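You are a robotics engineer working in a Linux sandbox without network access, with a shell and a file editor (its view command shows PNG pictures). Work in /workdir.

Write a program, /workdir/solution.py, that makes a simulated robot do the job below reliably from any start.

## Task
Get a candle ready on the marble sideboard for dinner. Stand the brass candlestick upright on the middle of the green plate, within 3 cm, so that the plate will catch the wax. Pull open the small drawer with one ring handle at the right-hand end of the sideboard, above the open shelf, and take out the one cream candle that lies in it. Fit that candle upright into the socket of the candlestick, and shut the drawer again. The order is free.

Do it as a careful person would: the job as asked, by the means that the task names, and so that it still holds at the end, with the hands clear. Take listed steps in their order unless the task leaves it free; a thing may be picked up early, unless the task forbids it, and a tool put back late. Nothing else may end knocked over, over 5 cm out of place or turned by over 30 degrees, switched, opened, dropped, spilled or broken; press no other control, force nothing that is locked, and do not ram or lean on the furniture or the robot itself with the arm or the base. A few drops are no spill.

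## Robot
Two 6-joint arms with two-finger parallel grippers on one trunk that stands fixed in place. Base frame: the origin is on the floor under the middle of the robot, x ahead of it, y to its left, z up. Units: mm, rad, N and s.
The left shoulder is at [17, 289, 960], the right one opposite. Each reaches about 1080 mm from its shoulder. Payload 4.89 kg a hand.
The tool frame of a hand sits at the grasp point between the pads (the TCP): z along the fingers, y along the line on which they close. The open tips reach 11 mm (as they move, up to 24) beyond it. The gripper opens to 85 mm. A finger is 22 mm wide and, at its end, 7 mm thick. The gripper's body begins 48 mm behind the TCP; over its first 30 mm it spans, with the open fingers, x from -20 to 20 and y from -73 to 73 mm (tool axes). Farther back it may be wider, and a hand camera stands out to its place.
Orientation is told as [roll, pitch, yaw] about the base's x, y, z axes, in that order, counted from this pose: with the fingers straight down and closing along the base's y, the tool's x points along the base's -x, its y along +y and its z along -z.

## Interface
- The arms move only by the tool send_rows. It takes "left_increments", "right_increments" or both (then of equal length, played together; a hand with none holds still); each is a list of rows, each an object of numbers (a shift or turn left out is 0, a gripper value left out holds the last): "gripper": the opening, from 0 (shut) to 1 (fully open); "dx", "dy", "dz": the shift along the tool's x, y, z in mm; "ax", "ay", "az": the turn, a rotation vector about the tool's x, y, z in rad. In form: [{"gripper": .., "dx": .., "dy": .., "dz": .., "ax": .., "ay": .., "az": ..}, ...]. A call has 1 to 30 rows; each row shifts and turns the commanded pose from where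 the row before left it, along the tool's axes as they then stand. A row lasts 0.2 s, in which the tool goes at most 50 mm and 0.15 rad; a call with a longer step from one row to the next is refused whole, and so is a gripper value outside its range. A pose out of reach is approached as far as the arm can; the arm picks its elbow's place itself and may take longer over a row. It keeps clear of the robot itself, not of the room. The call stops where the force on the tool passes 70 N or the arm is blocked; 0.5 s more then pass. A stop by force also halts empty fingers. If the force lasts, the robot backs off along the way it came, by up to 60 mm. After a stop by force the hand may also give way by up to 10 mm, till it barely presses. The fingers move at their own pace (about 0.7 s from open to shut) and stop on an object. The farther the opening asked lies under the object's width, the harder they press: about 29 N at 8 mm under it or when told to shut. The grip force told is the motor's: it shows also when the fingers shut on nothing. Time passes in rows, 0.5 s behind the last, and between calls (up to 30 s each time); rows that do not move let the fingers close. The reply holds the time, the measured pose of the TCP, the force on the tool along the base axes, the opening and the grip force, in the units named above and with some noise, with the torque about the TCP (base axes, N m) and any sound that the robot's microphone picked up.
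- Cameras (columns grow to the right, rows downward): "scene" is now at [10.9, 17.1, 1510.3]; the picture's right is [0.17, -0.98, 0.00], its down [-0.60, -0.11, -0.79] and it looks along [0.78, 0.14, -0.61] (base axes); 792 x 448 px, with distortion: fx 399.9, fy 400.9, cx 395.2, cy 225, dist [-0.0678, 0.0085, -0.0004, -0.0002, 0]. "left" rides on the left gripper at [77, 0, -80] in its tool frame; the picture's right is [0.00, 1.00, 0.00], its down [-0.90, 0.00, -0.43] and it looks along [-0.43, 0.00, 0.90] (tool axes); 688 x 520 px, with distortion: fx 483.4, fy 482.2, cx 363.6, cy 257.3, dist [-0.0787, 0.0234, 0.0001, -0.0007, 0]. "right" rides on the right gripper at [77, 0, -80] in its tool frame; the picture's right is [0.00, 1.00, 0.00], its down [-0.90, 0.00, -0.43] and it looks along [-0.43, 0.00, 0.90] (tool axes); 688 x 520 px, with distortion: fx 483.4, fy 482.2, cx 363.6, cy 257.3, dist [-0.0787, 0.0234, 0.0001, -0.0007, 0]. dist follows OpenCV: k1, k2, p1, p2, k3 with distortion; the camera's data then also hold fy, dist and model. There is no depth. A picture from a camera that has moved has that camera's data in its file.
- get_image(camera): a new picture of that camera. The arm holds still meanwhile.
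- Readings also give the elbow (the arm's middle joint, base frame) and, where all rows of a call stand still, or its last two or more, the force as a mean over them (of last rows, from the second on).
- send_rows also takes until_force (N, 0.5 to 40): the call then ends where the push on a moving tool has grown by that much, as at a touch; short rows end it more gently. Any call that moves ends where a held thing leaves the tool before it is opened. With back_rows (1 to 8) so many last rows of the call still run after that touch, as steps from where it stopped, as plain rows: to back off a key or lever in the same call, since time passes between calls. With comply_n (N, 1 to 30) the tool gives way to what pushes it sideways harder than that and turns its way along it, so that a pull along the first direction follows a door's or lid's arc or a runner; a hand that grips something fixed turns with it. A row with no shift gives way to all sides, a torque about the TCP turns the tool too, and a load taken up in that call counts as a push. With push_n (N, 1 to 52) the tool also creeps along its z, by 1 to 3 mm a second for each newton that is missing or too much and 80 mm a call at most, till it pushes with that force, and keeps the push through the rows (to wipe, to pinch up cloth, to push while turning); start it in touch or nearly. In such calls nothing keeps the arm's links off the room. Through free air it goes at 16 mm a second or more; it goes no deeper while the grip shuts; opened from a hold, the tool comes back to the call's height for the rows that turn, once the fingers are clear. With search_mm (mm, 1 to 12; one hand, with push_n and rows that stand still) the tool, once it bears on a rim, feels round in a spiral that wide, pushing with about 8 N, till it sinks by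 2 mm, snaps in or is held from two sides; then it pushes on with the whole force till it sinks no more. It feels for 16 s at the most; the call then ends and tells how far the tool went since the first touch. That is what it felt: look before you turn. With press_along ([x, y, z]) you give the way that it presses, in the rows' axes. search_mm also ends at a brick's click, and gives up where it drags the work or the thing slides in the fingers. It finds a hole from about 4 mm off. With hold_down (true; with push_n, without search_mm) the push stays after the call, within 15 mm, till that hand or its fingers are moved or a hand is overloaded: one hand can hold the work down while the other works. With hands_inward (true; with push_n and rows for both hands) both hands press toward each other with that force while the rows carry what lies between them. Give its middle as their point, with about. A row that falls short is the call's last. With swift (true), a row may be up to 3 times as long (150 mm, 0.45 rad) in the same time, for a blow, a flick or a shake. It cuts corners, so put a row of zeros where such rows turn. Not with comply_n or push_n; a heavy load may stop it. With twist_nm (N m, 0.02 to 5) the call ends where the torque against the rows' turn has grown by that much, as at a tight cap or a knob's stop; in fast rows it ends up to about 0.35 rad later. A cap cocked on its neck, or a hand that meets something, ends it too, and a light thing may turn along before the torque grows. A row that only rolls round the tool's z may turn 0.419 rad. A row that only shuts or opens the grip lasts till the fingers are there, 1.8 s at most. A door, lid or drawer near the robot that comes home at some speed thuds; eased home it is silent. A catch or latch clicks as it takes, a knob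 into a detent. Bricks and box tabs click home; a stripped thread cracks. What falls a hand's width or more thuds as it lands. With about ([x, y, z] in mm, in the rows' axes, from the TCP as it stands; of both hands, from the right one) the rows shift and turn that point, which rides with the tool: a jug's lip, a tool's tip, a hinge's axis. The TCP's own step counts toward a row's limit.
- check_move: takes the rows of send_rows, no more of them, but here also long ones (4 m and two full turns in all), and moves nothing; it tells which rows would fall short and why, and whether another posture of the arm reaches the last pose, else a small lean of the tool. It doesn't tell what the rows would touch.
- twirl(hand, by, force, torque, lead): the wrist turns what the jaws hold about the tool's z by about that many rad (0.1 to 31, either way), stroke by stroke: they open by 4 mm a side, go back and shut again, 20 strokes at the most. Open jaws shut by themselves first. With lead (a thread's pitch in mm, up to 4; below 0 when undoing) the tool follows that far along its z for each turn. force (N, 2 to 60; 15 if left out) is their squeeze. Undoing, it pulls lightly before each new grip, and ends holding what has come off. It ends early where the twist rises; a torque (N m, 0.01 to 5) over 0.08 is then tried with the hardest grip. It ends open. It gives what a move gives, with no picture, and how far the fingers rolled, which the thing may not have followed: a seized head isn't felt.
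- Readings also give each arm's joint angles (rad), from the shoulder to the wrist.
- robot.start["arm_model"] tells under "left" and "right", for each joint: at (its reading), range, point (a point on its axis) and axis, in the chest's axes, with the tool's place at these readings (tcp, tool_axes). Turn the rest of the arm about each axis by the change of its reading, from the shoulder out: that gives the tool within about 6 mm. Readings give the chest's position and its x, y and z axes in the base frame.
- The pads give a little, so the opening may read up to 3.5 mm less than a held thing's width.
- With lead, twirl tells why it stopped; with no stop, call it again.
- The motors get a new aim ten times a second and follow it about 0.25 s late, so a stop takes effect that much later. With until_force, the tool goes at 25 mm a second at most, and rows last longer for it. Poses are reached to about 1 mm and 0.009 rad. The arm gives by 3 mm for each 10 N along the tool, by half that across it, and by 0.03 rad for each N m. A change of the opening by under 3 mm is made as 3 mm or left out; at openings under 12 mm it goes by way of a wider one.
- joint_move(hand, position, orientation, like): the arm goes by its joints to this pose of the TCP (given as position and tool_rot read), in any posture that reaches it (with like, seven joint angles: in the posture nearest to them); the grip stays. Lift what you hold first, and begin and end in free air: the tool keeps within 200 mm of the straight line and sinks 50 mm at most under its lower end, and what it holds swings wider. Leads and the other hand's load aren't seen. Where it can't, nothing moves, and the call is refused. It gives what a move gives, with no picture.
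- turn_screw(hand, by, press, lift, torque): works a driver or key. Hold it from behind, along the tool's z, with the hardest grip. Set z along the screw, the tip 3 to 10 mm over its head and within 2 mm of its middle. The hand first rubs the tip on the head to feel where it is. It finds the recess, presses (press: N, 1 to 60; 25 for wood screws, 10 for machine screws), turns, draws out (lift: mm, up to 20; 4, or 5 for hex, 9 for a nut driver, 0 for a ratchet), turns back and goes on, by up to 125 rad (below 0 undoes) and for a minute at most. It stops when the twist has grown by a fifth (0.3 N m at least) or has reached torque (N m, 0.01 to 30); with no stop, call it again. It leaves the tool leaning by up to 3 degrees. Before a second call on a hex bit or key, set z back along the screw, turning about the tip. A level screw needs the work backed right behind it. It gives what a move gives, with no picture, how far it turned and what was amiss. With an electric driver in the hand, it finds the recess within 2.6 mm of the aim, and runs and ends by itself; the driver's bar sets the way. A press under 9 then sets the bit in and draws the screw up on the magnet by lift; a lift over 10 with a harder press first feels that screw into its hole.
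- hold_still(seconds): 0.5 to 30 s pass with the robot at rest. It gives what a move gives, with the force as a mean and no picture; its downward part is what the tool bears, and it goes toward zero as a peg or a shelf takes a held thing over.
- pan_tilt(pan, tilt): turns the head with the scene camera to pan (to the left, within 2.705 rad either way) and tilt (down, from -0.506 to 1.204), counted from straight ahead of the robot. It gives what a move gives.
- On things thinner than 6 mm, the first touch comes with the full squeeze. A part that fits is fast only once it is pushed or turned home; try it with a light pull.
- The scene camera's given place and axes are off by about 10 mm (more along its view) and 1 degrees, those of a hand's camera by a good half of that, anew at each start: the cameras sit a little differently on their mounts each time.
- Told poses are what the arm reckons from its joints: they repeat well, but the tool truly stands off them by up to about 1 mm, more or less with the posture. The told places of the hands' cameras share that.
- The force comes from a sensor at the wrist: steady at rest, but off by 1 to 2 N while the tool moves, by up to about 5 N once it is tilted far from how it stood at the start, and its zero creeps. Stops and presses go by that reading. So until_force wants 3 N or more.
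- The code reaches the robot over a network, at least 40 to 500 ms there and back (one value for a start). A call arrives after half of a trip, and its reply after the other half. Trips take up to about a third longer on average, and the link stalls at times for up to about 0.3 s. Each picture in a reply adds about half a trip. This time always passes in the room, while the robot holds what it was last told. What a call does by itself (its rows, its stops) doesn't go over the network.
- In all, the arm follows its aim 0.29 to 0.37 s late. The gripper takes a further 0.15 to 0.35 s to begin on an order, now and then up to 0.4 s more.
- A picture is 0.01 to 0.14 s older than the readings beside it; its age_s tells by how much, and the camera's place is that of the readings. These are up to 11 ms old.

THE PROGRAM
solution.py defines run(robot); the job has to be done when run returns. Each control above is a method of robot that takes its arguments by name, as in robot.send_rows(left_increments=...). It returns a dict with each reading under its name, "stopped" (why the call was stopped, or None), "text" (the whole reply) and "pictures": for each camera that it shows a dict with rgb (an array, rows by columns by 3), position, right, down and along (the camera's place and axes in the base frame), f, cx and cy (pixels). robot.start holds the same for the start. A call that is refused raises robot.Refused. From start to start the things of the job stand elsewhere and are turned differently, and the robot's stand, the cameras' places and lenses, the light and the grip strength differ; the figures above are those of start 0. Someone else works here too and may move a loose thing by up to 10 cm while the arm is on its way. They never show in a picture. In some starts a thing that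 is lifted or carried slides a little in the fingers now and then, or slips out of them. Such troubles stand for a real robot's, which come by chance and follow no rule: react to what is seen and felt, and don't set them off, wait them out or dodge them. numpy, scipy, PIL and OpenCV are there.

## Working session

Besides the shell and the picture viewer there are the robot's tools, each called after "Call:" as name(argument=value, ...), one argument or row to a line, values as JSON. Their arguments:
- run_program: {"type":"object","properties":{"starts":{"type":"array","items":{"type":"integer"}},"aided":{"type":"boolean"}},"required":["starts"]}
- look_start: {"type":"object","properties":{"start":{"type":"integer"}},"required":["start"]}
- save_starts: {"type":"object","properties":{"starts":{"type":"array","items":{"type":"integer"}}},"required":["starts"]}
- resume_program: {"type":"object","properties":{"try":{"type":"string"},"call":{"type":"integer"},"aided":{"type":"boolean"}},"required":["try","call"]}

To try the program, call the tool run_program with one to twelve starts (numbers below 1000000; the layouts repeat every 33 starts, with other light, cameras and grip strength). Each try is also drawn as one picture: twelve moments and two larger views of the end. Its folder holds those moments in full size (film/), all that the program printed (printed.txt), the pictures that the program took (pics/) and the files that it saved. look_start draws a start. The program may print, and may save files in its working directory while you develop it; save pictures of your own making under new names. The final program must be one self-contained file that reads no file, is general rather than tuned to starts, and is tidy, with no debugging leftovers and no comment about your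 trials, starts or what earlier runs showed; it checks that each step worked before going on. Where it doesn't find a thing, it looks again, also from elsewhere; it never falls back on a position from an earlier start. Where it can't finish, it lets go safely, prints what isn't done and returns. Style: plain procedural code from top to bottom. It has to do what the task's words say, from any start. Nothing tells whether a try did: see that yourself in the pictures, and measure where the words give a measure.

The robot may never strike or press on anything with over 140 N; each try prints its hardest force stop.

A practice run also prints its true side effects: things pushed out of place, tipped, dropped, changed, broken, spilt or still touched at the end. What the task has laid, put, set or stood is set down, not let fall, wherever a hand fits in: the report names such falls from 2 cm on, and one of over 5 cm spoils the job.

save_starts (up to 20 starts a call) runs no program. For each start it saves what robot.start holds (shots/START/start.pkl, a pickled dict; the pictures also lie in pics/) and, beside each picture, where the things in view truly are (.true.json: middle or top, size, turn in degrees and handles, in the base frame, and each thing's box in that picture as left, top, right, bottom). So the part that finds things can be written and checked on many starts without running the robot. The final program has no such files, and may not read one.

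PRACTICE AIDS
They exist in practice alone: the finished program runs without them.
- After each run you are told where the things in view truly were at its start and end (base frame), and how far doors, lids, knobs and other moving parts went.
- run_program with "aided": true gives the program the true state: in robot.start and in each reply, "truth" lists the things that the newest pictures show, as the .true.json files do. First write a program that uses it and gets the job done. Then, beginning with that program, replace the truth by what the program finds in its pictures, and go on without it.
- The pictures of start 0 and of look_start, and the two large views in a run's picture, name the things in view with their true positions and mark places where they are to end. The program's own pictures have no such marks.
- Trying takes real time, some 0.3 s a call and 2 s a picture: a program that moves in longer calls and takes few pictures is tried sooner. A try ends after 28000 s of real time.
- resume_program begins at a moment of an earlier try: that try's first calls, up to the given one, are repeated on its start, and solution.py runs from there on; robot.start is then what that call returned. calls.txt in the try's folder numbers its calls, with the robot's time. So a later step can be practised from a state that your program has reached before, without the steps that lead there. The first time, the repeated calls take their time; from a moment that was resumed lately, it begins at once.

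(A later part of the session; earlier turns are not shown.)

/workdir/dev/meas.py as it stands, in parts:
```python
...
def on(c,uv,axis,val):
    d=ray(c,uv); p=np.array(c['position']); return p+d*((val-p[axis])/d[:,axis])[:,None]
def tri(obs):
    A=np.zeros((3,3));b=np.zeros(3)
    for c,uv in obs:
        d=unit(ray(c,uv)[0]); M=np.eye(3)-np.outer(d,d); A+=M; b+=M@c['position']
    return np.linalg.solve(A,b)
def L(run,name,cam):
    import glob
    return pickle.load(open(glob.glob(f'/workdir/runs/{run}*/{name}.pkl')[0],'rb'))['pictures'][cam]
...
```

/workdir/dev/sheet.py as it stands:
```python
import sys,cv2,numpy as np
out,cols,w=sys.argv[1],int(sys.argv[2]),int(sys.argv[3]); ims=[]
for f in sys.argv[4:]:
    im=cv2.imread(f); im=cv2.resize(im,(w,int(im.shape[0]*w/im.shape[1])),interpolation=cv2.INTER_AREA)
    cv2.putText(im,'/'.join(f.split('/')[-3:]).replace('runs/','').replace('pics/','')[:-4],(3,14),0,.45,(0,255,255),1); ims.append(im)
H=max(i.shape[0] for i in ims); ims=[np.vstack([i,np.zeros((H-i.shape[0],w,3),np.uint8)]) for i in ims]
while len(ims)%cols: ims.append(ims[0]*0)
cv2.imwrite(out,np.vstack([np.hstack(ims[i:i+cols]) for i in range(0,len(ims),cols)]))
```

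Call:
run_program(
  starts=[0,2,3,6,15,16,18,21],
  aided=true,
)

```text
start 0: the program ran to its end; ended at 33 s after 19 calls; force stops 0; side effects: none; picture: runs/007_start0/film.png
truly, at the start (base frame, mm): candle drawer middle [934.0, -195.0, 818.0], slid to 0.0 (shut 0.0, open 400.0); brass candlestick middle [998.0, 324.0, 1006.0], turned 37.0 degrees; side plate top [845.0, 98.0, 936.0], turned -1.0 degrees
truly, at the end (base frame, mm): candle drawer middle [549.0, -195.0, 818.0], slid to 384.4 (shut 0.0, open 400.0); brass candlestick middle [998.0, 324.0, 1006.0], turned 37.0 degrees; side plate top [845.0, 98.0, 936.0], turned -1.0 degrees; spare candle middle [593.0, -234.0, 806.0], turned -90.0 degrees; candle drawer ring middle [316.0, -195.0, 833.0], turned to 3.8 degrees (shut 0.0, open 120.0); side plate middle [845.0, 98.0, 940.0], turned -1.0 degrees
truly, parts that move: candle drawer slides from 0 (shut) to 400 (open) mm: 0 at the start, 0 to 384.4 on the way, 384.4 at the end; candle drawer ring turns from 0 (shut) to 120 (open) degrees: 0 at the start, 0 to 75.8 on the way, 3.8 at the end
rr [0.1 0.4 0.3] [5. 5. 1.] F [1.0, 1.1, -1.5] M [-0.07, -0.14, -0.09] op 75.1 0.0 q [0.24 0.71 0.   2.23 3.97 1.77 0.12]  []
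go right t 7.3 [689.0, -195.0, 838.4] err [0.  0.  0.4] [ 4.  3. -1.] F [0.6, 1.4, -2.1] M [-0.09, -0.25, -0.13] op 75.1 0.1 q [0.21 0.81 0.   2.08 3.92 1.75 0.11]  []
grip right t 8.8 [688.9, -194.8, 838.5] err [-0.1  0.2  0.5] [ 4.  3. -3.] F [1.1, 1.5, -2.4] M [-0.4, -0.23, -0.97] op 55.6 28.5 q [0.21 0.81 0.   2.08 3.92 1.75 0.11]  []
go right t 10.5 [664.9, -194.9, 856.1] err [ 0.   0.1 -0.4] [ 4.  7. -3.] F [3.3, -1.2, -4.1] M [0.18, -0.09, 0.28] op 55.6 29.0 q [0.22 0.74 0.   2.15 3.92 1.76 0.12]  []
go right t 16.9 [288.9, -194.8, 864.2] err [0.5 0.2 1.1] [ 3. -0. -3.] F [4.5, 2.9, 2.5] M [0.38, -0.05, -0.17] op 55.6 28.3 q [ 0.43 -0.26  0.    2.69  2.67  1.68  0.42]  []
grip right t 19.4 [288.1, -195.0, 863.4] err [-0.3  0.   0.3] [ 3.  2. -1.] F [0.3, 0.3, -0.6] M [-0.02, 0.01, -0.01] op 75.1 0.2 q [ 0.44 -0.26  0.    2.69  2.67  1.68  0.42]  []
go right t 21.0 [288.2, -194.7, 1022.9] err [-0.2  0.3 -0.2] [ 3. -0. -1.] F [0.0, 0.9, -1.1] M [-0.11, -0.05, -0.03] op 75.1 0.0 q [ 0.43 -0.59  0.    2.37  2.02  1.68  0.42]  []
jgo [ 0.44 -0.59  2.37  2.02  1.68  0.42] [0.17 0.14 1.65 1.79 1.57 0.17]
go right t 23.3 [572.6, -194.6, 1052.2] err [0.6 0.4 0.2] [-0.  5.  4.] F [0.0, 0.1, -0.4] M [-0.02, 0.0, 0.0] op 85.2 0.1 q [0.17 0.15 0.   1.64 1.79 1.57 0.17]  []
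{'name': 'spare candle', 'centre': [593.0, -234.0, 806.0], 'size': [27.0, 27.0, 356.0], 'yaw': -90.0, 'tilt': 91, 'foot_top_z': [788.0, 825.0]} {'name': 'candle drawer', 'centre': [549.0, -195.0, 818.0], 'handles': [[318.0, -195.0, 808.0]], 'moves': 'slides', 'axis': [-1.0, 0.0, 0.0], 'now': 384.4, 'shut_open': [0.0, 400.0]}
jgo [0.17 0.14 1.65 1.79 1.57 0.17] [ 0.23 -0.08  2.06  2.33  1.65  0.21]
go right t 25.4 [522.5, -194.4, 1032.3] err [0.5 0.6 0.3] [-2.  4.  2.] F [0.9, 1.0, -0.9] M [-0.12, 0.07, -0.04] op 85.2 0.0 q [ 0.23 -0.08  0.    2.06  2.32  1.65  0.21]  []
jgo [ 0.23 -0.08  2.06  2.33  1.65  0.21] [ 0.16  0.22  1.1   1.32  1.57 -1.34]
go right t 29.3 [602.2, -194.6, 1231.5] err [ 0.2  0.4 -0.5] [5. 2. 4.] F [0.6, 0.0, -0.5] M [0.0, 0.09, 0.0] op 85.2 0.1 q [ 0.16  0.22  0.    1.1   1.32  1.57 -1.34]  []
jgo [ 0.16  0.22  1.1   1.32  1.57 -1.34] [ 0.41  0.46  0.95  0.99  1.26 -2.55]
go right t 32.4 [500.3, 0.7, 1149.8] err [ 0.3  0.7 -0.2] [-0. -1.  1.] F [-0.6, -0.7, 0.8] M [0.06, -0.11, -0.09] op 85.2 0.0 q [ 0.41  0.46  0.    0.95  0.98  1.26 -2.55]  []

start 2: the program ran to its end; ended at 38 s after 19 calls; force stops 0; side effects: none; picture: runs/007_start2/film.png
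truly, at the start (base frame, mm): candle drawer middle [1034.0, -195.0, 818.0], slid to 0.0 (shut 0.0, open 400.0); brass candlestick middle [1040.0, 290.0, 1006.0], turned -104.0 degrees; side plate top [952.0, -201.0, 936.0], turned -47.0 degrees
truly, at the end (base frame, mm): candle drawer middle [649.0, -195.0, 818.0], slid to 384.8 (shut 0.0, open 400.0); brass candlestick middle [1040.0, 290.0, 1006.0], turned -104.0 degrees; side plate top [952.0, -201.0, 936.0], turned -47.0 degrees; spare candle middle [692.0, -234.0, 806.0], turned -90.0 degrees; candle drawer ring middle [416.0, -195.0, 833.0], turned to 3.8 degrees (shut 0.0, open 120.0)
truly, parts that move: candle drawer slides from 0 (shut) to 400 (open) mm: 0 at the start, 0 to 384.8 on the way, 384.8 at the end; candle drawer ring turns from 0 (shut) to 120 (open) degrees: 0 at the start, 0 to 75.2 on the way, 3.8 at the end
 [-1.1  0.1 -0.1] [-2.  7. -3.] F [-6.1, 2.3, 1.0] M [-0.16, -0.28, -0.29] op 75.2 0.1 q [0.19 0.78 0.   1.98 3.79 1.74 0.1 ]  []
go right t 8.2 [788.2, -194.9, 838.2] err [-0.8  0.1  0.2] [-3.  5. -4.] F [-5.9, 2.3, -0.3] M [-0.16, -0.42, -0.3] op 75.2 0.0 q [0.17 0.89 0.   1.81 3.73 1.72 0.09]  []
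grip right t 10.1 [788.1, -194.9, 838.3] err [-0.9  0.1  0.3] [-2.  5. -3.] F [-6.1, 2.0, -0.2] M [0.07, -0.41, -0.12] op 55.4 29.7 q [0.17 0.89 0.   1.81 3.73 1.72 0.09]  []
go right t 12.1 [764.4, -195.0, 855.8] err [-0.5  0.  -0.7] [-2.  8. -3.] F [-6.2, 2.1, -2.8] M [0.14, -0.21, 0.29] op 55.4 29.8 q [0.18 0.82 0.   1.88 3.74 1.73 0.09]  []
go right t 18.7 [388.2, -194.9, 864.8] err [-0.2  0.1  1.7] [ 4. -1. -4.] F [3.1, 0.3, 2.1] M [0.54, -0.26, -0.01] op 55.4 29.5 q [ 0.31 -0.04  0.    2.52  2.74  1.65  0.3 ]  []
grip right t 21.6 [387.1, -194.9, 864.0] err [-1.3  0.1  0.9] [5. 3. 1.] F [-0.9, 0.7, 0.1] M [-0.09, -0.11, -0.03] op 75.2 0.0 q [ 0.3  -0.04  0.    2.52  2.74  1.64  0.3 ]  []
go right t 23.5 [387.4, -195.1, 1023.8] err [-1.  -0.1  0.7] [5. 2. 1.] F [-1.1, 0.1, 0.3] M [-0.01, -0.12, -0.03] op 75.2 0.1 q [ 0.3  -0.36  0.    2.25  2.15  1.64  0.29]  []
jgo [ 0.31 -0.35  2.25  2.15  1.65  0.3 ] [0.15 0.36 1.37 1.73 1.57 0.15]
go right t 26.2 [672.0, -194.9, 1052.0] err [0.  0.1 0. ] [-2.  4.  3.] F [-0.2, 0.7, -0.5] M [-0.09, -0.03, -0.02] op 85.1 0.1 q [0.15 0.37 0.   1.36 1.73 1.57 0.14]  []
{'name': 'spare candle', 'centre': [692.0, -234.0, 806.0], 'size': [27.0, 27.0, 356.0], 'yaw': -90.0, 'tilt': 91, 'foot_top_z': [788.0, 825.0]} {'name': 'candle drawer', 'centre': [649.0, -195.0, 818.0], 'handles': [[417.0, -195.0, 808.0]], 'moves': 'slides', 'axis': [-1.0, 0.0, 0.0], 'now': 384.8, 'shut_open': [0.0, 400.0]}
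jgo [0.15 0.36 1.37 1.73 1.57 0.15] [0.18 0.14 1.84 2.32 1.63 0.17]
go right t 29.0 [621.6, -195.1, 1032.0] err [-0.4 -0.1  0. ] [3. 0. 1.] F [-1.3, 0.9, 0.4] M [-0.09, -0.14, -0.06] op 85.1 0.0 q [0.18 0.13 0.   1.84 2.32 1.63 0.17]  []
jgo [0.18 0.14 1.84 2.32 1.63 0.17] [ 0.14  0.49  0.72  1.21  1.57 -1.36]
go right t 34.0 [702.5, -195.2, 1231.2] err [ 0.5 -0.2 -0.8] [ 4.  2. -3.] F [0.7, 1.2, -0.3] M [-0.17, 0.11, -0.02] op 85.1 0.0 q [ 0.14  0.49  0.    0.72  1.21  1.57 -1.36]  []
jgo [ 0.14  0.49  0.72  1.21  1.57 -1.36] [ 0.41  0.46  0.95  0.99  1.26 -2.55]
go right t 37.6 [500.3, -0.2, 1150.2] err [ 0.3 -0.2  0.2] [ 1.  5. -1.] F [2.7, -0.1, -1.1] M [0.03, 0.38, 0.07] op 85.1 0.0 q [ 0.41  0.46  0.    0.95  0.98  1.26 -2.56]  []

start 3: the program ran to its end; ended at 35 s after 19 calls; force stops 0; side effects: none; picture: runs/007_start3/film.png
truly, at the start (base frame, mm): candle drawer middle [984.0, -245.0, 818.0], slid to 0.0 (shut 0.0, open 400.0); brass candlestick middle [978.0, 272.0, 1006.0], turned -42.0 degrees; side plate top [841.0, -100.0, 936.0], turned -148.0 degrees; candlestick socket top [978.0, 272.0, 1050.0], turned -42.0 degrees
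truly, at the end (base frame, mm): candle drawer middle [599.0, -245.0, 818.0], slid to 384.8 (shut 0.0, open 400.0); brass candlestick middle [978.0, 272.0, 1006.0], turned -42.0 degrees; side plate top [841.0, -100.0, 936.0], turned -148.0 degrees; spare candle middle [642.0, -284.0, 806.0], turned -90.0 degrees; candlestick socket top [978.0, 272.0, 1050.0], turned -42.0 degrees; side plate middle [841.0, -100.0, 940.0], turned -148.0 degrees; candle drawer ring middle [366.0, -245.0, 833.0], turned to 3.7 degrees (shut 0.0, open 120.0)
truly, parts that move: candle drawer slides from 0 (shut) to 400 (open) mm: 0 at the start, 0 to 384.8 on the way, 384.8 at the end; candle drawer ring turns from 0 (shut) to 120 (open) degrees: 0 at the start, 0 to 74.9 on the way, 3.7 at the end
  0.6] [-4.  3.  3.] F [1.0, 0.0, 2.5] M [0.07, 0.34, -0.02] op 75.2 0.1 q [0.1  0.72 0.   2.17 3.94 1.66 0.04]  []
go right t 8.0 [739.2, -245.8, 838.5] err [ 0.2 -0.8  0.5] [-4.  2.  2.] F [0.4, -0.2, 2.1] M [0.07, 0.28, -0.01] op 75.2 0.1 q [0.09 0.83 0.   2.   3.88 1.65 0.04]  []
grip right t 9.6 [738.9, -244.5, 838.5] err [-0.1  0.5  0.5] [-3. -1.  4.] F [-0.3, 0.8, 1.4] M [0.16, 0.19, -0.14] op 55.7 28.2 q [0.09 0.83 0.   2.   3.88 1.64 0.04]  []
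go right t 11.5 [715.1, -244.5, 856.0] err [ 0.2  0.5 -0.5] [-3.  3.  7.] F [2.2, 3.4, 0.3] M [-0.12, 0.36, -0.46] op 55.7 28.0 q [0.09 0.77 0.   2.08 3.89 1.65 0.04]  []
go right t 17.9 [338.1, -244.8, 864.1] err [-0.3  0.2  1. ] [ 0. -1.  4.] F [4.4, 4.1, 3.7] M [0.15, -0.04, 0.22] op 55.7 27.7 q [ 0.18 -0.26  0.    2.7   2.7   1.62  0.17]  []
grip right t 20.5 [337.9, -245.0, 862.9] err [-0.5  0.  -0.2] [2. 2. 5.] F [0.2, 0.6, 0.6] M [-0.07, 0.04, -0.03] op 75.2 0.0 q [ 0.18 -0.25  0.    2.7   2.7   1.61  0.17]  []
go right t 22.2 [337.7, -245.7, 1023.8] err [-0.7 -0.7  0.7] [ 2. -0.  5.] F [0.0, 0.0, -0.5] M [0.01, -0.01, -0.01] op 75.2 0.0 q [ 0.18 -0.6   0.    2.37  2.04  1.61  0.17]  []
jgo [ 0.18 -0.59  2.37  2.04  1.62  0.17] [0.07 0.21 1.57 1.78 1.57 0.07]
go right t 24.6 [622.0, -244.9, 1052.6] err [-0.   0.1  0.6] [-4.  5.  3.] F [-0.4, 0.5, 0.1] M [-0.1, -0.06, -0.01] op 85.1 0.0 q [0.07 0.22 0.   1.56 1.77 1.57 0.07]  []
{'name': 'spare candle', 'centre': [642.0, -284.0, 806.0], 'size': [27.0, 27.0, 356.0], 'yaw': -90.0, 'tilt': 91, 'foot_top_z': [788.0, 825.0]} {'name': 'candle drawer', 'centre': [599.0, -245.0, 818.0], 'handles': [[367.0, -245.0, 808.0]], 'moves': 'slides', 'axis': [-1.0, 0.0, 0.0], 'now': 384.8, 'shut_open': [0.0, 400.0]}
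jgo [0.07 0.21 1.57 1.78 1.57 0.07] [ 0.09 -0.02  2.01  2.34  1.6   0.09]
go right t 27.0 [572.0, -245.4, 1032.8] err [ 0.  -0.4  0.8] [-0.  3.  3.] F [0.0, 0.6, 0.6] M [-0.04, 0.04, -0.02] op 85.1 0.1 q [ 0.09 -0.02  0.    2.01  2.33  1.6   0.08]  []
jgo [ 0.09 -0.02  2.01  2.34  1.6   0.09] [ 0.07  0.3   0.99  1.29  1.57 -1.43]
go right t 31.3 [652.2, -244.5, 1231.8] err [ 0.2  0.5 -0.2] [ 2. -2.  1.] F [0.0, 0.6, -0.2] M [-0.09, 0.01, 0.0] op 85.1 0.0 q [ 0.07  0.3   0.    0.99  1.3   1.57 -1.43]  []
jgo [ 0.07  0.3   0.99  1.29  1.57 -1.43] [ 0.41  0.46  0.95  0.99  1.26 -2.55]
go right t 34.8 [499.7, -0.3, 1150.6] err [-0.3 -0.3  0.6] [-2.  1.  4.] F [-0.4, -0.7, 0.6] M [0.04, -0.07, -0.07] op 85.1 0.1 q [ 0.41  0.46  0.    0.95  0.98  1.26 -2.56]  []

start 6: the program ran to its end; ended at 37 s after 19 calls; force stops 0; side effects: none; picture: runs/007_start6/film.png
truly, at the start (base frame, mm): candle drawer middle [934.0, -145.0, 818.0], slid to 0.0 (shut 0.0, open 400.0); brass candlestick middle [768.0, 483.0, 1006.0], turned 127.0 degrees; side plate top [798.0, -21.0, 936.0], turned -18.0 degrees; candlestick socket top [768.0, 483.0, 1050.0], turned 127.0 degrees
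truly, at the end (base frame, mm): candle drawer middle [549.0, -145.0, 818.0], slid to 385.0 (shut 0.0, open 400.0); brass candlestick middle [768.0, 483.0, 1006.0], turned 127.0 degrees; side plate top [798.0, -21.0, 936.0], turned -18.0 degrees; spare candle middle [592.0, -184.0, 806.0], turned -90.0 degrees; candlestick socket top [768.0, 483.0, 1050.0], turned 127.0 degrees; side plate middle [798.0, -21.0, 940.0], turned -18.0 degrees; candle drawer ring middle [315.0, -145.0, 833.0], turned to 3.9 degrees (shut 0.0, open 120.0)
truly, parts that move: candle drawer slides from 0 (shut) to 400 (open) mm: 0 at the start, 0 to 385 on the way, 385 at the end; candle drawer ring turns from 0 (shut) to 120 (open) degrees: 0 at the start, 0 to 76.3 on the way, 3.9 at the end
1.  0. -2.] F [2.8, 3.5, -3.5] M [-0.21, -0.21, -0.42] op 75.2 0.1 q [0.35 0.73 0.   2.16 3.9  1.87 0.18]  []
go right t 8.6 [689.2, -145.4, 838.2] err [ 0.2 -0.4  0.2] [-1.  0. -4.] F [2.5, 3.6, -3.9] M [-0.22, -0.27, -0.45] op 75.2 0.1 q [0.31 0.83 0.   2.   3.86 1.84 0.16]  []
grip right t 10.1 [689.2, -145.4, 838.4] err [ 0.2 -0.4  0.4] [-1.  0. -4.] F [2.8, 2.0, -3.7] M [-0.1, -0.25, -0.36] op 55.7 33.0 q [0.31 0.83 0.   2.   3.86 1.84 0.16]  []
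go right t 12.2 [665.6, -145.0, 856.2] err [ 0.7  0.  -0.3] [-1.  2. -4.] F [3.7, 1.7, -7.5] M [-0.12, -0.25, -0.45] op 55.7 32.4 q [0.33 0.76 0.   2.07 3.86 1.86 0.17]  []
go right t 18.9 [288.1, -145.4, 864.2] err [-0.3 -0.4  1.1] [-0. -5. -4.] F [4.7, 0.6, 0.6] M [0.09, 0.01, 0.26] op 55.7 32.5 q [ 0.6  -0.12  0.    2.59  2.69  1.72  0.59]  []
grip right t 20.9 [288.3, -145.2, 863.7] err [-0.1 -0.2  0.6] [-2. -2. -5.] F [1.2, 1.2, -1.2] M [-0.16, 0.15, -0.03] op 75.2 0.1 q [ 0.6  -0.12  0.    2.59  2.69  1.72  0.59]  []
go right t 22.6 [288.3, -145.0, 1023.1] err [-0.1  0.   0. ] [-0. -4. -4.] F [1.3, 1.2, -1.6] M [-0.18, 0.14, -0.06] op 75.2 0.1 q [ 0.6  -0.44  0.    2.3   2.07  1.72  0.59]  []
jgo [ 0.6  -0.44  2.29  2.07  1.72  0.58] [0.26 0.2  1.59 1.78 1.57 0.26]
go right t 24.9 [571.9, -144.8, 1051.6] err [-0.1  0.2 -0.4] [-0.  2. -0.] F [0.1, 0.2, -0.3] M [-0.04, 0.02, 0.0] op 85.1 0.1 q [0.26 0.2  0.   1.59 1.78 1.57 0.26]  []
{'name': 'spare candle', 'centre': [592.0, -184.0, 806.0], 'size': [27.0, 27.0, 356.0], 'yaw': -90.0, 'tilt': 91, 'foot_top_z': [788.0, 825.0]} {'name': 'candle drawer', 'centre': [549.0, -145.0, 818.0], 'handles': [[317.0, -145.0, 808.0]], 'moves': 'slides', 'axis': [-1.0, 0.0, 0.0], 'now': 385.0, 'shut_open': [0.0, 400.0]}
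jgo [0.26 0.2  1.59 1.78 1.57 0.26] [ 0.34 -0.01  2.    2.32  1.68  0.32]
go right t 27.7 [522.4, -145.2, 1032.5] err [ 0.4 -0.2  0.5] [-2.  0.  1.] F [1.3, 0.9, -2.1] M [-0.11, 0.08, -0.04] op 85.1 0.0 q [ 0.34 -0.01  0.    2.    2.32  1.69  0.32]  []
jgo [ 0.34 -0.01  2.    2.32  1.68  0.32] [ 0.25  0.27  1.02  1.3   1.57 -1.25]
go right t 32.7 [602.5, -145.1, 1231.6] err [ 0.5 -0.1 -0.4] [ 4. -0. -1.] F [0.1, -0.2, -0.3] M [0.03, 0.02, -0.02] op 85.1 0.2 q [ 0.25  0.27  0.    1.03  1.3   1.57 -1.25]  []
jgo [ 0.25  0.27  1.02  1.3   1.57 -1.25] [ 0.41  0.46  0.95  0.99  1.26 -2.55]
go right t 36.0 [500.2, 0.3, 1150.4] err [0.2 0.3 0.4] [ 1. -4.  0.] F [-1.1, -1.7, 2.0] M [0.17, -0.28, -0.17] op 85.1 0.0 q [ 0.41  0.46  0.    0.96  0.99  1.26 -2.55]  []

start 15: the program ran to its end; ended at 44 s after 20 calls; force stops 0; side effects: none; picture: runs/007_start15/film.png
truly, at the start (base frame, mm): candle drawer middle [833.0, 629.0, 818.0], slid to 0.0 (shut 0.0, open 400.0); brass candlestick middle [415.0, 809.0, 1006.0], turned 3.0 degrees; side plate top [746.0, 630.0, 936.0], turned -98.0 degrees; candlestick socket top [415.0, 809.0, 1050.0], turned 3.0 degrees
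truly, at the end (base frame, mm): candle drawer middle [563.0, 358.0, 818.0], slid to 382.5 (shut 0.0, open 400.0); brass candlestick middle [415.0, 809.0, 1006.0], turned 3.0 degrees; spare candle middle [621.0, 361.0, 806.0], turned -45.0 degrees; candlestick socket top [415.0, 809.0, 1050.0], turned 3.0 degrees; candle drawer ring middle [398.0, 193.0, 833.0], turned to 3.8 degrees (shut 0.0, open 120.0)
truly, parts that move: candle drawer slides from 0 (shut) to 400 (open) mm: 0 at the start, 0 to 382.5 on the way, 382.5 at the end; candle drawer ring turns from 0 (shut) to 120 (open) degrees: 0 at the start, 0 to 75.7 on the way, 3.8 at the end
-1.2, -3.7, -0.6] M [0.39, -0.21, 0.14] op 75.1 0.0 q [0.04 0.68 0.   2.24 3.79 2.26 0.5 ]  []
go left t 13.5 [659.6, 455.6, 837.2] err [-0.2 -0.2 -0.8] [ 1.  3. -4.] F [-1.8, -3.8, -0.9] M [0.42, -0.27, 0.09] op 75.1 0.0 q [-0.05  0.78  0.    2.14  3.83  2.19  0.42]  []
grip left t 15.2 [660.1, 454.8, 837.4] err [ 0.3 -1.  -0.6] [-1.  2. -9.] F [1.3, -7.2, -1.2] M [0.42, -0.22, 0.76] op 55.6 31.4 q [-0.05  0.78  0.    2.14  3.83  2.18  0.42]  []
go left t 17.0 [643.4, 438.1, 855.2] err [ 0.7 -0.6 -1.3] [-4.  3. -7.] F [6.6, -8.0, -3.9] M [0.53, -0.13, 0.46] op 55.6 31.7 q [-0.01  0.72  0.    2.19  3.8   2.21  0.45]  []
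go left t 23.5 [377.9, 172.6, 864.2] err [1.4 0.1 1.1] [ -2. -12.   3.] F [6.9, -1.8, 3.3] M [0.22, 0.0, 0.24] op 55.6 31.8 q [0.48 0.04 0.   2.38 2.52 1.83 1.26]  []
grip left t 25.8 [377.4, 172.2, 863.5] err [ 0.9 -0.3  0.4] [ -6. -13.  -0.] F [-0.6, -0.5, 0.5] M [0.06, -0.08, -0.02] op 75.1 0.0 q [0.48 0.04 0.   2.39 2.52 1.82 1.25]  []
go left t 27.4 [375.6, 173.0, 1022.8] err [-0.9  0.5 -0.3] [-1. -3. -1.] F [-0.7, -0.9, -0.2] M [0.14, -0.12, -0.03] op 75.1 0.1 q [ 0.48 -0.23  0.    2.13  1.98  1.82  1.25]  []
jgo [ 0.48 -0.22  2.12  1.98  1.82  1.25] [-0.17  0.05  1.76  1.8   1.57  0.62]
go left t 29.9 [576.7, 373.4, 1051.2] err [-0.4  0.3 -0.8] [ 0.  6. -3.] F [-0.2, -0.6, 0.0] M [0.1, -0.05, 0.0] op 85.2 0.1 q [-0.17  0.05  0.    1.76  1.8   1.57  0.61]  []
{'name': 'spare candle', 'centre': [621.0, 361.0, 806.0], 'size': [27.0, 27.0, 356.0], 'yaw': -45.0, 'tilt': 91, 'foot_top_z': [788.0, 825.0]} {'name': 'candle drawer', 'centre': [563.0, 358.0, 818.0], 'handles': [[399.0, 194.0, 808.0]], 'moves': 'slides', 'axis': [-0.71, -0.71, 0.0], 'now': 382.5, 'shut_open': [0.0, 400.0]}
jgo [-0.17  0.05  1.76  1.8   1.57  0.62] [ 0.02 -0.08  2.04  2.21  1.82  0.77]
go left t 32.1 [541.4, 338.9, 1031.9] err [-0.3  1.2 -0.1] [-3.  0.  1.] F [-1.2, -1.2, 0.5] M [0.17, -0.16, -0.02] op 85.2 0.1 q [ 0.01 -0.08  0.    2.04  2.21  1.82  0.77]  []
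jgo [ 0.02 -0.08  2.04  2.21  1.82  0.77] [-0.2   0.1   1.24  1.34  1.57 -0.92]
go left t 36.8 [597.9, 394.3, 1231.4] err [-0.4  0.  -0.6] [-0.  3.  1.] F [-0.1, 0.0, -0.5] M [0.0, -0.01, -0.01] op 85.2 0.1 q [-0.2   0.1   0.    1.24  1.33  1.57 -0.92]  []
jgo [-0.2   0.1   1.24  1.34  1.57 -0.92] [ 0.41  0.46  0.95  0.99  1.26 -2.55]
go left t 43.7 [499.9, 0.7, 1150.1] err [-0.1  0.7  0.1] [-2. -0. -1.] F [1.5, 1.2, -1.0] M [-0.13, 0.29, 0.08] op 85.2 0.1 q [ 0.41  0.46  0.    0.96  0.99  1.26 -2.56]  []

start 16: the program ran to its end; ended at 40 s after 20 calls; force stops 0; side effects: none; picture: runs/007_start16/film.png
truly, at the start (base frame, mm): candle drawer middle [763.0, 558.0, 818.0], slid to 0.0 (shut 0.0, open 400.0); brass candlestick middle [412.0, 848.0, 1006.0], turned -1.0 degrees; side plate top [589.0, 612.0, 936.0], turned 116.0 degrees; candlestick socket top [412.0, 848.0, 1050.0], turned -1.0 degrees
truly, at the end (base frame, mm): candle drawer middle [491.0, 286.0, 818.0], slid to 384.4 (shut 0.0, open 400.0); brass candlestick middle [412.0, 848.0, 1006.0], turned -1.0 degrees; spare candle middle [549.0, 289.0, 806.0], turned -45.0 degrees; candlestick socket top [412.0, 848.0, 1050.0], turned -1.0 degrees; candle drawer ring middle [326.0, 121.0, 833.0], turned to 3.8 degrees (shut 0.0, open 120.0)
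truly, parts that move: candle drawer slides from 0 (shut) to 400 (open) mm: 0 at the start, 0 to 384.4 on the way, 384.4 at the end; candle drawer ring turns from 0 (shut) to 120 (open) degrees: 0 at the start, 0 to 74.4 on the way, 3.8 at the end
.3] err [ 0.1 -0.   0.3] [-7.  3.  2.] F [-4.9, -6.8, 5.9] M [-0.02, 0.23, 0.2] op 75.2 0.0 q [0.24 0.62 0.   2.36 3.7  2.4  0.7 ]  []
go left t 12.4 [589.7, 384.4, 838.2] err [-0.1 -0.4  0.2] [-5.  2.  2.] F [-4.9, -6.8, 5.6] M [0.02, 0.22, 0.19] op 75.2 0.0 q [0.13 0.73 0.   2.28 3.82 2.32 0.58]  []
grip left t 13.8 [589.4, 384.5, 838.2] err [-0.4 -0.3  0.2] [ 1. -3.  3.] F [-5.9, -4.6, 5.8] M [-0.17, 0.11, -0.24] op 55.7 31.7 q [0.13 0.74 0.   2.28 3.83 2.33 0.58]  []
go left t 15.6 [572.8, 367.6, 855.9] err [ 0.1 -0.1 -0.6] [-1. -1.  4.] F [-3.2, -5.1, 3.1] M [-0.13, 0.22, -0.11] op 55.7 31.9 q [0.18 0.67 0.   2.32 3.77 2.36 0.62]  []
go left t 22.1 [306.5, 101.2, 863.8] err [-0.  -0.3  0.7] [ 0. -4.  5.] F [3.9, -0.9, 3.8] M [0.4, -0.06, 0.25] op 55.7 32.0 q [0.74 0.06 0.   2.33 2.41 1.84 1.52]  []
grip left t 23.8 [306.2, 101.3, 863.2] err [-0.3 -0.2  0.1] [4. 2. 1.] F [-0.8, -1.8, 0.9] M [0.23, -0.08, 0.01] op 75.2 0.0 q [0.74 0.07 0.   2.33 2.41 1.83 1.52]  []
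go left t 25.4 [305.7, 101.8, 1023.6] err [-0.8  0.3  0.5] [2. 1. 0.] F [-1.2, -1.5, 0.9] M [0.2, -0.13, 0.0] op 75.2 0.0 q [ 0.74 -0.19  0.    2.08  1.9   1.83  1.52]  []
jgo [ 0.73 -0.19  2.08  1.9   1.83  1.52] [-0.04 -0.09  1.89  1.8   1.57  0.75]
go left t 27.9 [507.4, 302.5, 1051.8] err [ 0.3  0.4 -0.2] [-4. -1. -3.] F [0.5, -0.7, 0.0] M [0.09, 0.04, 0.0] op 85.1 0.0 q [-0.04 -0.09  0.    1.89  1.8   1.57  0.74]  []
{'name': 'spare candle', 'centre': [549.0, 289.0, 806.0], 'size': [27.0, 27.0, 356.0], 'yaw': -45.0, 'tilt': 91, 'foot_top_z': [788.0, 825.0]} {'name': 'candle drawer', 'centre': [491.0, 286.0, 818.0], 'handles': [[327.0, 122.0, 808.0]], 'moves': 'slides', 'axis': [-0.71, -0.71, 0.0], 'now': 384.4, 'shut_open': [0.0, 400.0]}
jgo [-0.04 -0.09  1.89  1.8   1.57  0.75] [ 0.21 -0.18  2.11  2.13  1.86  0.97]
go left t 29.8 [472.0, 266.9, 1032.2] err [0.3 0.2 0.2] [-0.  0. -3.] F [-1.2, -3.0, 1.5] M [0.35, -0.09, 0.05] op 85.1 0.0 q [ 0.21 -0.18  0.    2.11  2.13  1.86  0.96]  []
jgo [ 0.21 -0.18  2.11  2.13  1.86  0.97] [-0.08 -0.05  1.39  1.34  1.57 -0.8 ]
go left t 34.5 [528.5, 323.2, 1232.3] err [ 0.2 -0.1  0.3] [ 2. -1. -2.] F [0.3, 0.1, -0.6] M [-0.01, 0.04, 0.0] op 85.1 0.0 q [-0.08 -0.05  0.    1.39  1.34  1.57 -0.8 ]  []
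jgo [-0.08 -0.05  1.39  1.34  1.57 -0.8 ] [ 0.41  0.46  0.95  0.99  1.26 -2.55]
go left t 40.1 [499.8, -0.3, 1150.4] err [-0.2 -0.3  0.4] [ 2. -1. -2.] F [2.3, 3.5, -1.1] M [-0.44, 0.32, 0.24] op 85.1 0.0 q [ 0.42  0.46  0.    0.95  0.98  1.26 -2.55]  []

start 18: the program ran to its end; ended at 38 s after 19 calls; force stops 0; side effects: none; picture: runs/007_start18/film.png
truly, at the start (base frame, mm): candle drawer middle [984.0, -145.0, 818.0], slid to 0.0 (shut 0.0, open 400.0); brass candlestick middle [971.0, 431.0, 1006.0], turned 59.0 degrees; side plate top [843.0, 240.0, 936.0], turned 0.0 degrees; candlestick socket top [971.0, 431.0, 1050.0], turned 59.0 degrees
truly, at the end (base frame, mm): candle drawer middle [600.0, -145.0, 818.0], slid to 383.8 (shut 0.0, open 400.0); brass candlestick middle [971.0, 431.0, 1006.0], turned 59.0 degrees; side plate top [843.0, 240.0, 936.0], turned 0.0 degrees; spare candle middle [643.0, -184.0, 806.0], turned -90.0 degrees; candlestick socket top [971.0, 431.0, 1050.0], turned 59.0 degrees; candle drawer ring middle [367.0, -145.0, 833.0], turned to 3.9 degrees (shut 0.0, open 120.0)
truly, parts that move: candle drawer slides from 0 (shut) to 400 (open) mm: 0 at the start, 0 to 383.8 on the way, 383.8 at the end; candle drawer ring turns from 0 (shut) to 120 (open) degrees: 0 at the start, 0 to 75.9 on the way, 3.9 at the end
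9, 861.9] err [ 0.   0.1 -0.1] [1. 3. 4.] F [-2.4, 0.9, 0.5] M [-0.06, -0.13, -0.18] op 75.2 0.2 q [0.31 0.76 0.   2.04 3.82 1.84 0.16]  []
go right t 8.9 [738.9, -145.1, 837.6] err [-0.1 -0.1 -0.4] [1. 2. 2.] F [-2.3, 1.1, 0.3] M [-0.08, -0.15, -0.23] op 75.2 0.1 q [0.28 0.87 0.   1.88 3.77 1.81 0.14]  []
grip right t 10.5 [738.8, -145.1, 837.7] err [-0.2 -0.1 -0.3] [1. 2. 2.] F [-2.5, 2.4, 0.3] M [-0.32, -0.16, -0.87] op 55.5 35.4 q [0.28 0.87 0.   1.88 3.78 1.81 0.14]  []
go right t 12.5 [715.2, -145.0, 855.3] err [ 0.3  0.  -1.2] [1. 5. 2.] F [-0.3, 1.0, -2.2] M [0.12, -0.04, 0.28] op 55.5 35.4 q [0.29 0.8  0.   1.95 3.78 1.82 0.15]  []
go right t 19.1 [338.5, -144.9, 863.6] err [0.1 0.1 0.5] [-0. -3. -4.] F [4.2, -1.6, 2.5] M [0.48, -0.07, -0.09] op 55.5 35.1 q [ 0.51 -0.03  0.    2.52  2.72  1.7   0.5 ]  []
grip right t 21.3 [338.2, -145.1, 862.9] err [-0.2 -0.1 -0.2] [-2. -0. -3.] F [0.0, 0.9, 0.2] M [-0.1, -0.01, -0.05] op 75.2 0.0 q [ 0.52 -0.03  0.    2.52  2.71  1.7   0.5 ]  []
go right t 23.1 [338.3, -144.7, 1023.7] err [-0.1  0.3  0.6] [2. 2. 1.] F [-1.2, 0.5, 0.3] M [-0.07, -0.16, -0.06] op 75.2 0.0 q [ 0.51 -0.35  0.    2.24  2.12  1.7   0.5 ]  []
jgo [ 0.51 -0.35  2.25  2.12  1.7   0.5 ] [0.24 0.3  1.45 1.76 1.57 0.24]
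go right t 25.7 [622.1, -144.7, 1051.9] err [ 0.1  0.3 -0.1] [5. 4. 3.] F [-0.5, -0.1, 0.5] M [0.02, -0.07, -0.01] op 85.2 0.0 q [0.24 0.3  0.   1.45 1.75 1.57 0.23]  []
{'name': 'spare candle', 'centre': [643.0, -184.0, 806.0], 'size': [27.0, 27.0, 356.0], 'yaw': -90.0, 'tilt': 91, 'foot_top_z': [788.0, 825.0]} {'name': 'candle drawer', 'centre': [600.0, -145.0, 818.0], 'handles': [[368.0, -145.0, 808.0]], 'moves': 'slides', 'axis': [-1.0, 0.0, 0.0], 'now': 383.8, 'shut_open': [0.0, 400.0]}
jgo [0.24 0.3  1.45 1.76 1.57 0.24] [0.3  0.09 1.89 2.32 1.67 0.29]
go right t 28.6 [571.7, -145.1, 1031.3] err [-0.3 -0.1 -0.7] [-2.  2.  0.] F [-0.4, 1.2, 0.7] M [-0.14, -0.04, -0.09] op 85.2 0.1 q [0.3  0.09 0.   1.89 2.31 1.67 0.28]  []
jgo [0.3  0.09 1.89 2.32 1.67 0.29] [ 0.23  0.4   0.85  1.25  1.57 -1.27]
go right t 33.6 [652.3, -144.7, 1231.2] err [ 0.3  0.3 -0.8] [5. 2. 3.] F [-0.3, 0.5, 0.0] M [-0.06, -0.03, -0.02] op 85.2 0.1 q [ 0.23  0.4   0.    0.85  1.25  1.57 -1.28]  []
jgo [ 0.23  0.4   0.85  1.25  1.57 -1.27] [ 0.41  0.46  0.95  0.99  1.26 -2.55]
go right t 37.0 [500.3, -0.2, 1149.9] err [ 0.3 -0.2 -0.1] [ 2. -0.  1.] F [0.9, -1.1, 1.2] M [0.16, 0.03, -0.05] op 84.8 0.0 q [ 0.41  0.46  0.    0.96  0.99  1.26 -2.56]  []

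start 21: the program ran to its end; ended at 40 s after 20 calls; force stops 0; side effects: none; picture: runs/007_start21/film.png
truly, at the start (base frame, mm): candle drawer middle [833.0, 487.0, 818.0], slid to 0.0 (shut 0.0, open 400.0); brass candlestick middle [468.0, 703.0, 1006.0], turned -109.0 degrees; side plate top [687.0, 580.0, 936.0], turned 55.0 degrees; candlestick socket top [468.0, 703.0, 1050.0], turned -109.0 degrees
truly, at the end (base frame, mm): candle drawer middle [562.0, 216.0, 818.0], slid to 383.4 (shut 0.0, open 400.0); brass candlestick middle [468.0, 703.0, 1006.0], turned -109.0 degrees; spare candle middle [620.0, 219.0, 806.0], turned -45.0 degrees; candlestick socket top [468.0, 703.0, 1050.0], turned -109.0 degrees; candle drawer ring middle [397.0, 51.0, 833.0], turned to 4.0 degrees (shut 0.0, open 120.0)
truly, parts that move: candle drawer slides from 0 (shut) to 400 (open) mm: 0 at the start, 0 to 383.4 on the way, 383.4 at the end; candle drawer ring turns from 0 (shut) to 120 (open) degrees: 0 at the start, 0 to 77.9 on the way, 4 at the end
1.15]  []
go left t 10.6 [620.1, 273.5, 862.1] err [-0.4 -0.   0.1] [-1.  1.  2.] F [-0.2, -1.7, 0.5] M [0.1, 0.0, 0.1] op 75.2 0.1 q [0.35 0.68 0.   2.09 3.4  2.48 0.83]  []
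go left t 12.9 [660.2, 313.7, 838.4] err [-0.6 -0.1  0.4] [ 1. -1.  2.] F [-0.5, -2.3, -0.2] M [0.18, -0.07, 0.12] op 75.2 0.1 q [0.25 0.78 0.   2.03 3.53 2.42 0.7 ]  []
grip left t 14.5 [660.2, 313.9, 838.3] err [-0.6  0.1  0.3] [ 1. -1.  4.] F [-0.4, -4.8, 0.4] M [0.61, 0.29, 0.84] op 55.6 43.8 q [0.25 0.78 0.   2.03 3.53 2.42 0.7 ]  []
go left t 16.3 [642.3, 295.9, 855.4] err [-1.4 -0.8 -1.1] [-3.  7.  3.] F [-3.8, -4.8, -6.9] M [0.24, 0.19, 0.68] op 55.6 44.0 q [0.3  0.71 0.   2.06 3.45 2.44 0.76]  []
go left t 22.8 [378.1, 30.8, 865.7] err [0.6 0.3 2.6] [ 6. -4. 11.] F [2.8, 1.4, 4.8] M [-0.22, -0.49, -0.17] op 55.6 43.4 q [0.75 0.27 0.   2.06 2.34 1.84 1.54]  []
grip left t 24.9 [378.0, 30.8, 865.4] err [0.5 0.3 2.3] [ 2. -2. 11.] F [-0.2, -0.4, 0.4] M [0.07, -0.03, -0.01] op 74.8 0.1 q [0.74 0.27 0.   2.07 2.35 1.84 1.54]  []
go left t 26.6 [377.0, 30.5, 1023.1] err [-0.5 -0.   0. ] [ 1. -1. -0.] F [-0.4, 0.0, -0.7] M [0.03, -0.07, -0.02] op 74.8 0.0 q [0.74 0.06 0.   1.85 1.92 1.83 1.53]  []
jgo [0.74 0.06 1.85 1.92 1.83 1.53] [0.1  0.13 1.67 1.8  1.57 0.89]
go left t 28.8 [578.1, 231.0, 1052.0] err [ 0.  -0.1  0. ] [ 0.  6. -3.] F [-0.4, -0.1, 0.0] M [0.03, -0.07, -0.01] op 84.8 0.0 q [0.1  0.13 0.   1.67 1.79 1.57 0.89]  []
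{'name': 'spare candle', 'centre': [620.0, 219.0, 806.0], 'size': [27.0, 27.0, 356.0], 'yaw': -45.0, 'tilt': 91, 'foot_top_z': [788.0, 825.0]} {'name': 'candle drawer', 'centre': [562.0, 216.0, 818.0], 'handles': [[399.0, 52.0, 808.0]], 'moves': 'slides', 'axis': [-0.71, -0.71, 0.0], 'now': 383.4, 'shut_open': [0.0, 400.0]}
jgo [0.1  0.13 1.67 1.8  1.57 0.89] [0.32 0.06 1.87 2.1  1.88 1.08]
go left t 30.8 [542.8, 195.5, 1032.6] err [ 0.1 -0.2  0.6] [-1.  1. -0.] F [-0.9, -0.2, 0.3] M [0.04, -0.09, -0.02] op 84.8 0.0 q [0.32 0.06 0.   1.87 2.09 1.88 1.08]  []
jgo [0.32 0.06 1.87 2.1  1.88 1.08] [ 0.06  0.16  1.17  1.33  1.57 -0.65]
go left t 35.3 [599.6, 252.8, 1231.8] err [ 0.3  0.5 -0.2] [-2.  1.  3.] F [-0.1, -0.1, -0.1] M [0.03, 0.0, -0.01] op 84.8 0.1 q [ 0.06  0.16  0.    1.16  1.32  1.57 -0.65]  []
jgo [ 0.06  0.16  1.17  1.33  1.57 -0.65] [ 0.41  0.46  0.95  0.99  1.26 -2.55]
go left t 39.6 [499.2, 0.2, 1150.0] err [-0.8  0.2 -0. ] [-3. -2.  1.] F [0.9, -0.1, -0.3] M [0.01, 0.14, -0.04] op 84.8 0.1 q [ 0.41  0.46  0.    0.96  0.99  1.26 -2.56]  []
```

```bash
cd /workdir/dev; R=../runs/007_start; python3 sheet.py s.png 3 600 ${R}0/c1.png ${R}0/c2.png ${R}0/body.png ${R}15/c1.png ${R}21/r1.png ${R}15/body.png
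```

```text
(no output)
```

View /workdir/dev/s.png

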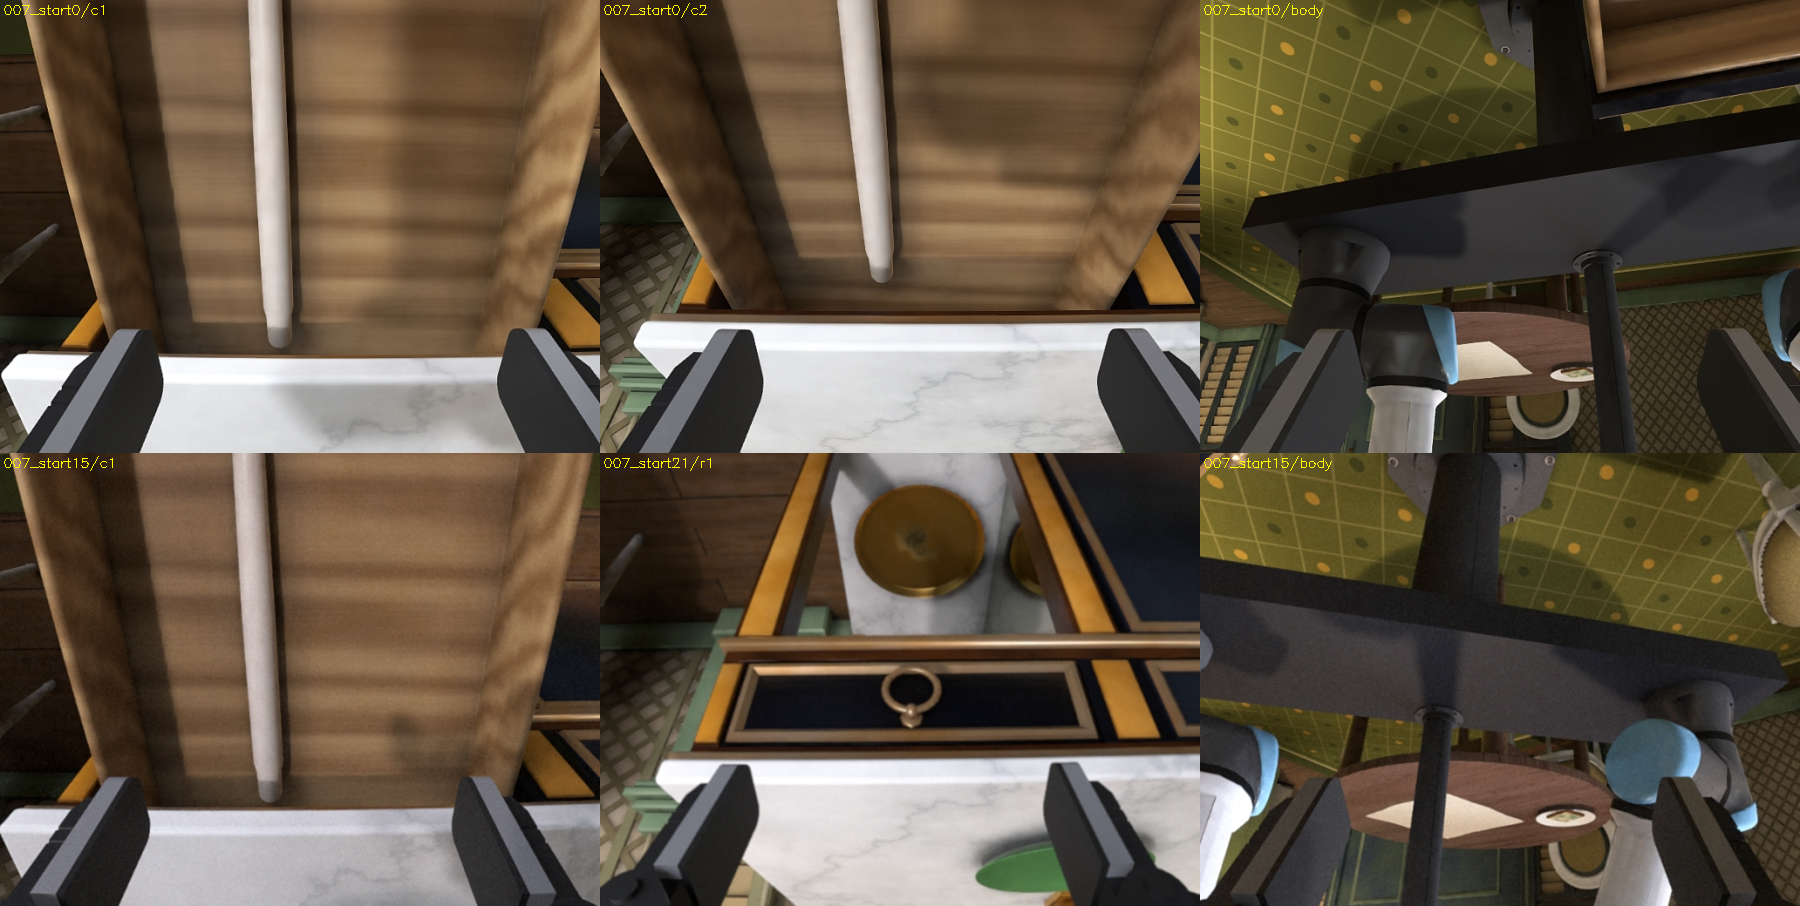

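```bash
cd /workdir/dev; cat > m2.py <<'EOF'
from meas import *
for st in ['0','2','3','6','18']:
  c=L('007_start'+st,'c1','right'); im=c['rgb'].astype(float)
  s=(im[:,:,2]/(im[:,:,0]+1))
  out=[]
  for y in [2,50,100,150,200,250,300,330,345,355,365,375,385,392]:
    r=s[y,270:360]; m=np.where(r>.72)[0]
    if len(m)>5:
        P=on(c,[(270+m[0]-.5,y),(270+m[-1]+.5,y)],2,806); out.append((int(P[0,0]),round(float(P[1,1]-P[0,1]),1)))
  print(st,out, P.mean(0))
c=L('007_start0','c1','right');c2=L('007_start0','c2','right')
k=688/600
print('butt',tri([(c,(279*k,347*k)),(c2,(281*k,282*k))]))
print('marble corner',tri([(c,(3*k,375*k)),(c2,(35*k,343*k))]))
print('floor edges',on(c,np.array([(103,50),(160,310),(545,50),(487,310)])*k,2,794))
print('wall top',on(c,np.array([(35,0),(108,320),(600,160),(560,320)])*k,2,870))
b=L('007_start0','body','right'); print(on(b,np.array([(45,228),(600,130),(395,263),(140,250)])*k,2,798))
cv2.imwrite('s.png',np.hstack([cv2.resize(L('007_start'+s,'c1','right')['rgb'][300:420,270:370,::-1],None,fx=4,fy=4,interpolation=cv2.INTER_CUBIC) for s in ['0','2','3','6']]))
EOF
python3 m2.py
```

```text
0 [(479, 21.3), (506, 22.0), (537, 22.8), (570, 24.5), (606, 24.8), (645, 26.0), (688, 25.0), (716, 26.6), (731, 26.3), (741, 25.8), (751, 22.7), (762, 21.3), (773, 18.9), (780, 17.4)] [ 780.8 -234.1  806. ]
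2 [(577, 20.1), (605, 21.4), (636, 22.2), (669, 23.8), (704, 24.1), (743, 24.5), (786, 25.0), (815, 25.0), (829, 23.8), (839, 21.6), (850, 19.3), (860, 18.7), (871, 13.8)] [ 871.7 -235.1  806. ]
3 [(526, 20.1), (554, 20.8), (585, 21.6), (618, 22.4), (654, 24.1), (693, 24.5), (736, 24.2), (764, 24.2), (778, 24.6), (789, 23.3), (799, 20.2), (810, 18.7), (820, 17.2), (828, 13.9)] [ 828.6 -282.2  806. ]
6 [(479, 21.3), (506, 22.0), (537, 22.8), (570, 23.8), (606, 24.8), (645, 25.3), (688, 25.8), (716, 25.9), (731, 25.5), (741, 24.9), (751, 22.7), (762, 21.3), (773, 19.8), (781, 18.3)] [ 781.3 -188.4  806. ]
18 [(527, 20.0), (555, 21.3), (586, 22.1), (619, 23.7), (654, 24.8), (693, 23.7), (736, 24.9), (764, 24.2), (779, 25.4), (789, 23.2), (799, 21.0), (810, 18.7), (821, 14.6)] [ 821.1 -185.5  806. ]
butt [ 779.8 -232.2  814.5]
marble corner [ 706.9 -408.5  929. ]
floor edges [[ 510.  -358.7  794. ]
 [ 752.1 -351.7  794. ]
 [ 508.4  -21.9  794. ]
 [ 751.   -25.2  794. ]]
wall top [[ 479.1 -356.7  870. ]
 [ 705.1 -360.4  870. ]
 [ 572.6   -8.1  870. ]
 [ 704.4   -1.6  870. ]]
[[ 163.5  548.8  798. ]
 [ 182.7 -283.   798. ]
 [ -90.3   -3.3  798. ]
 [  62.9  430.8  798. ]]
```

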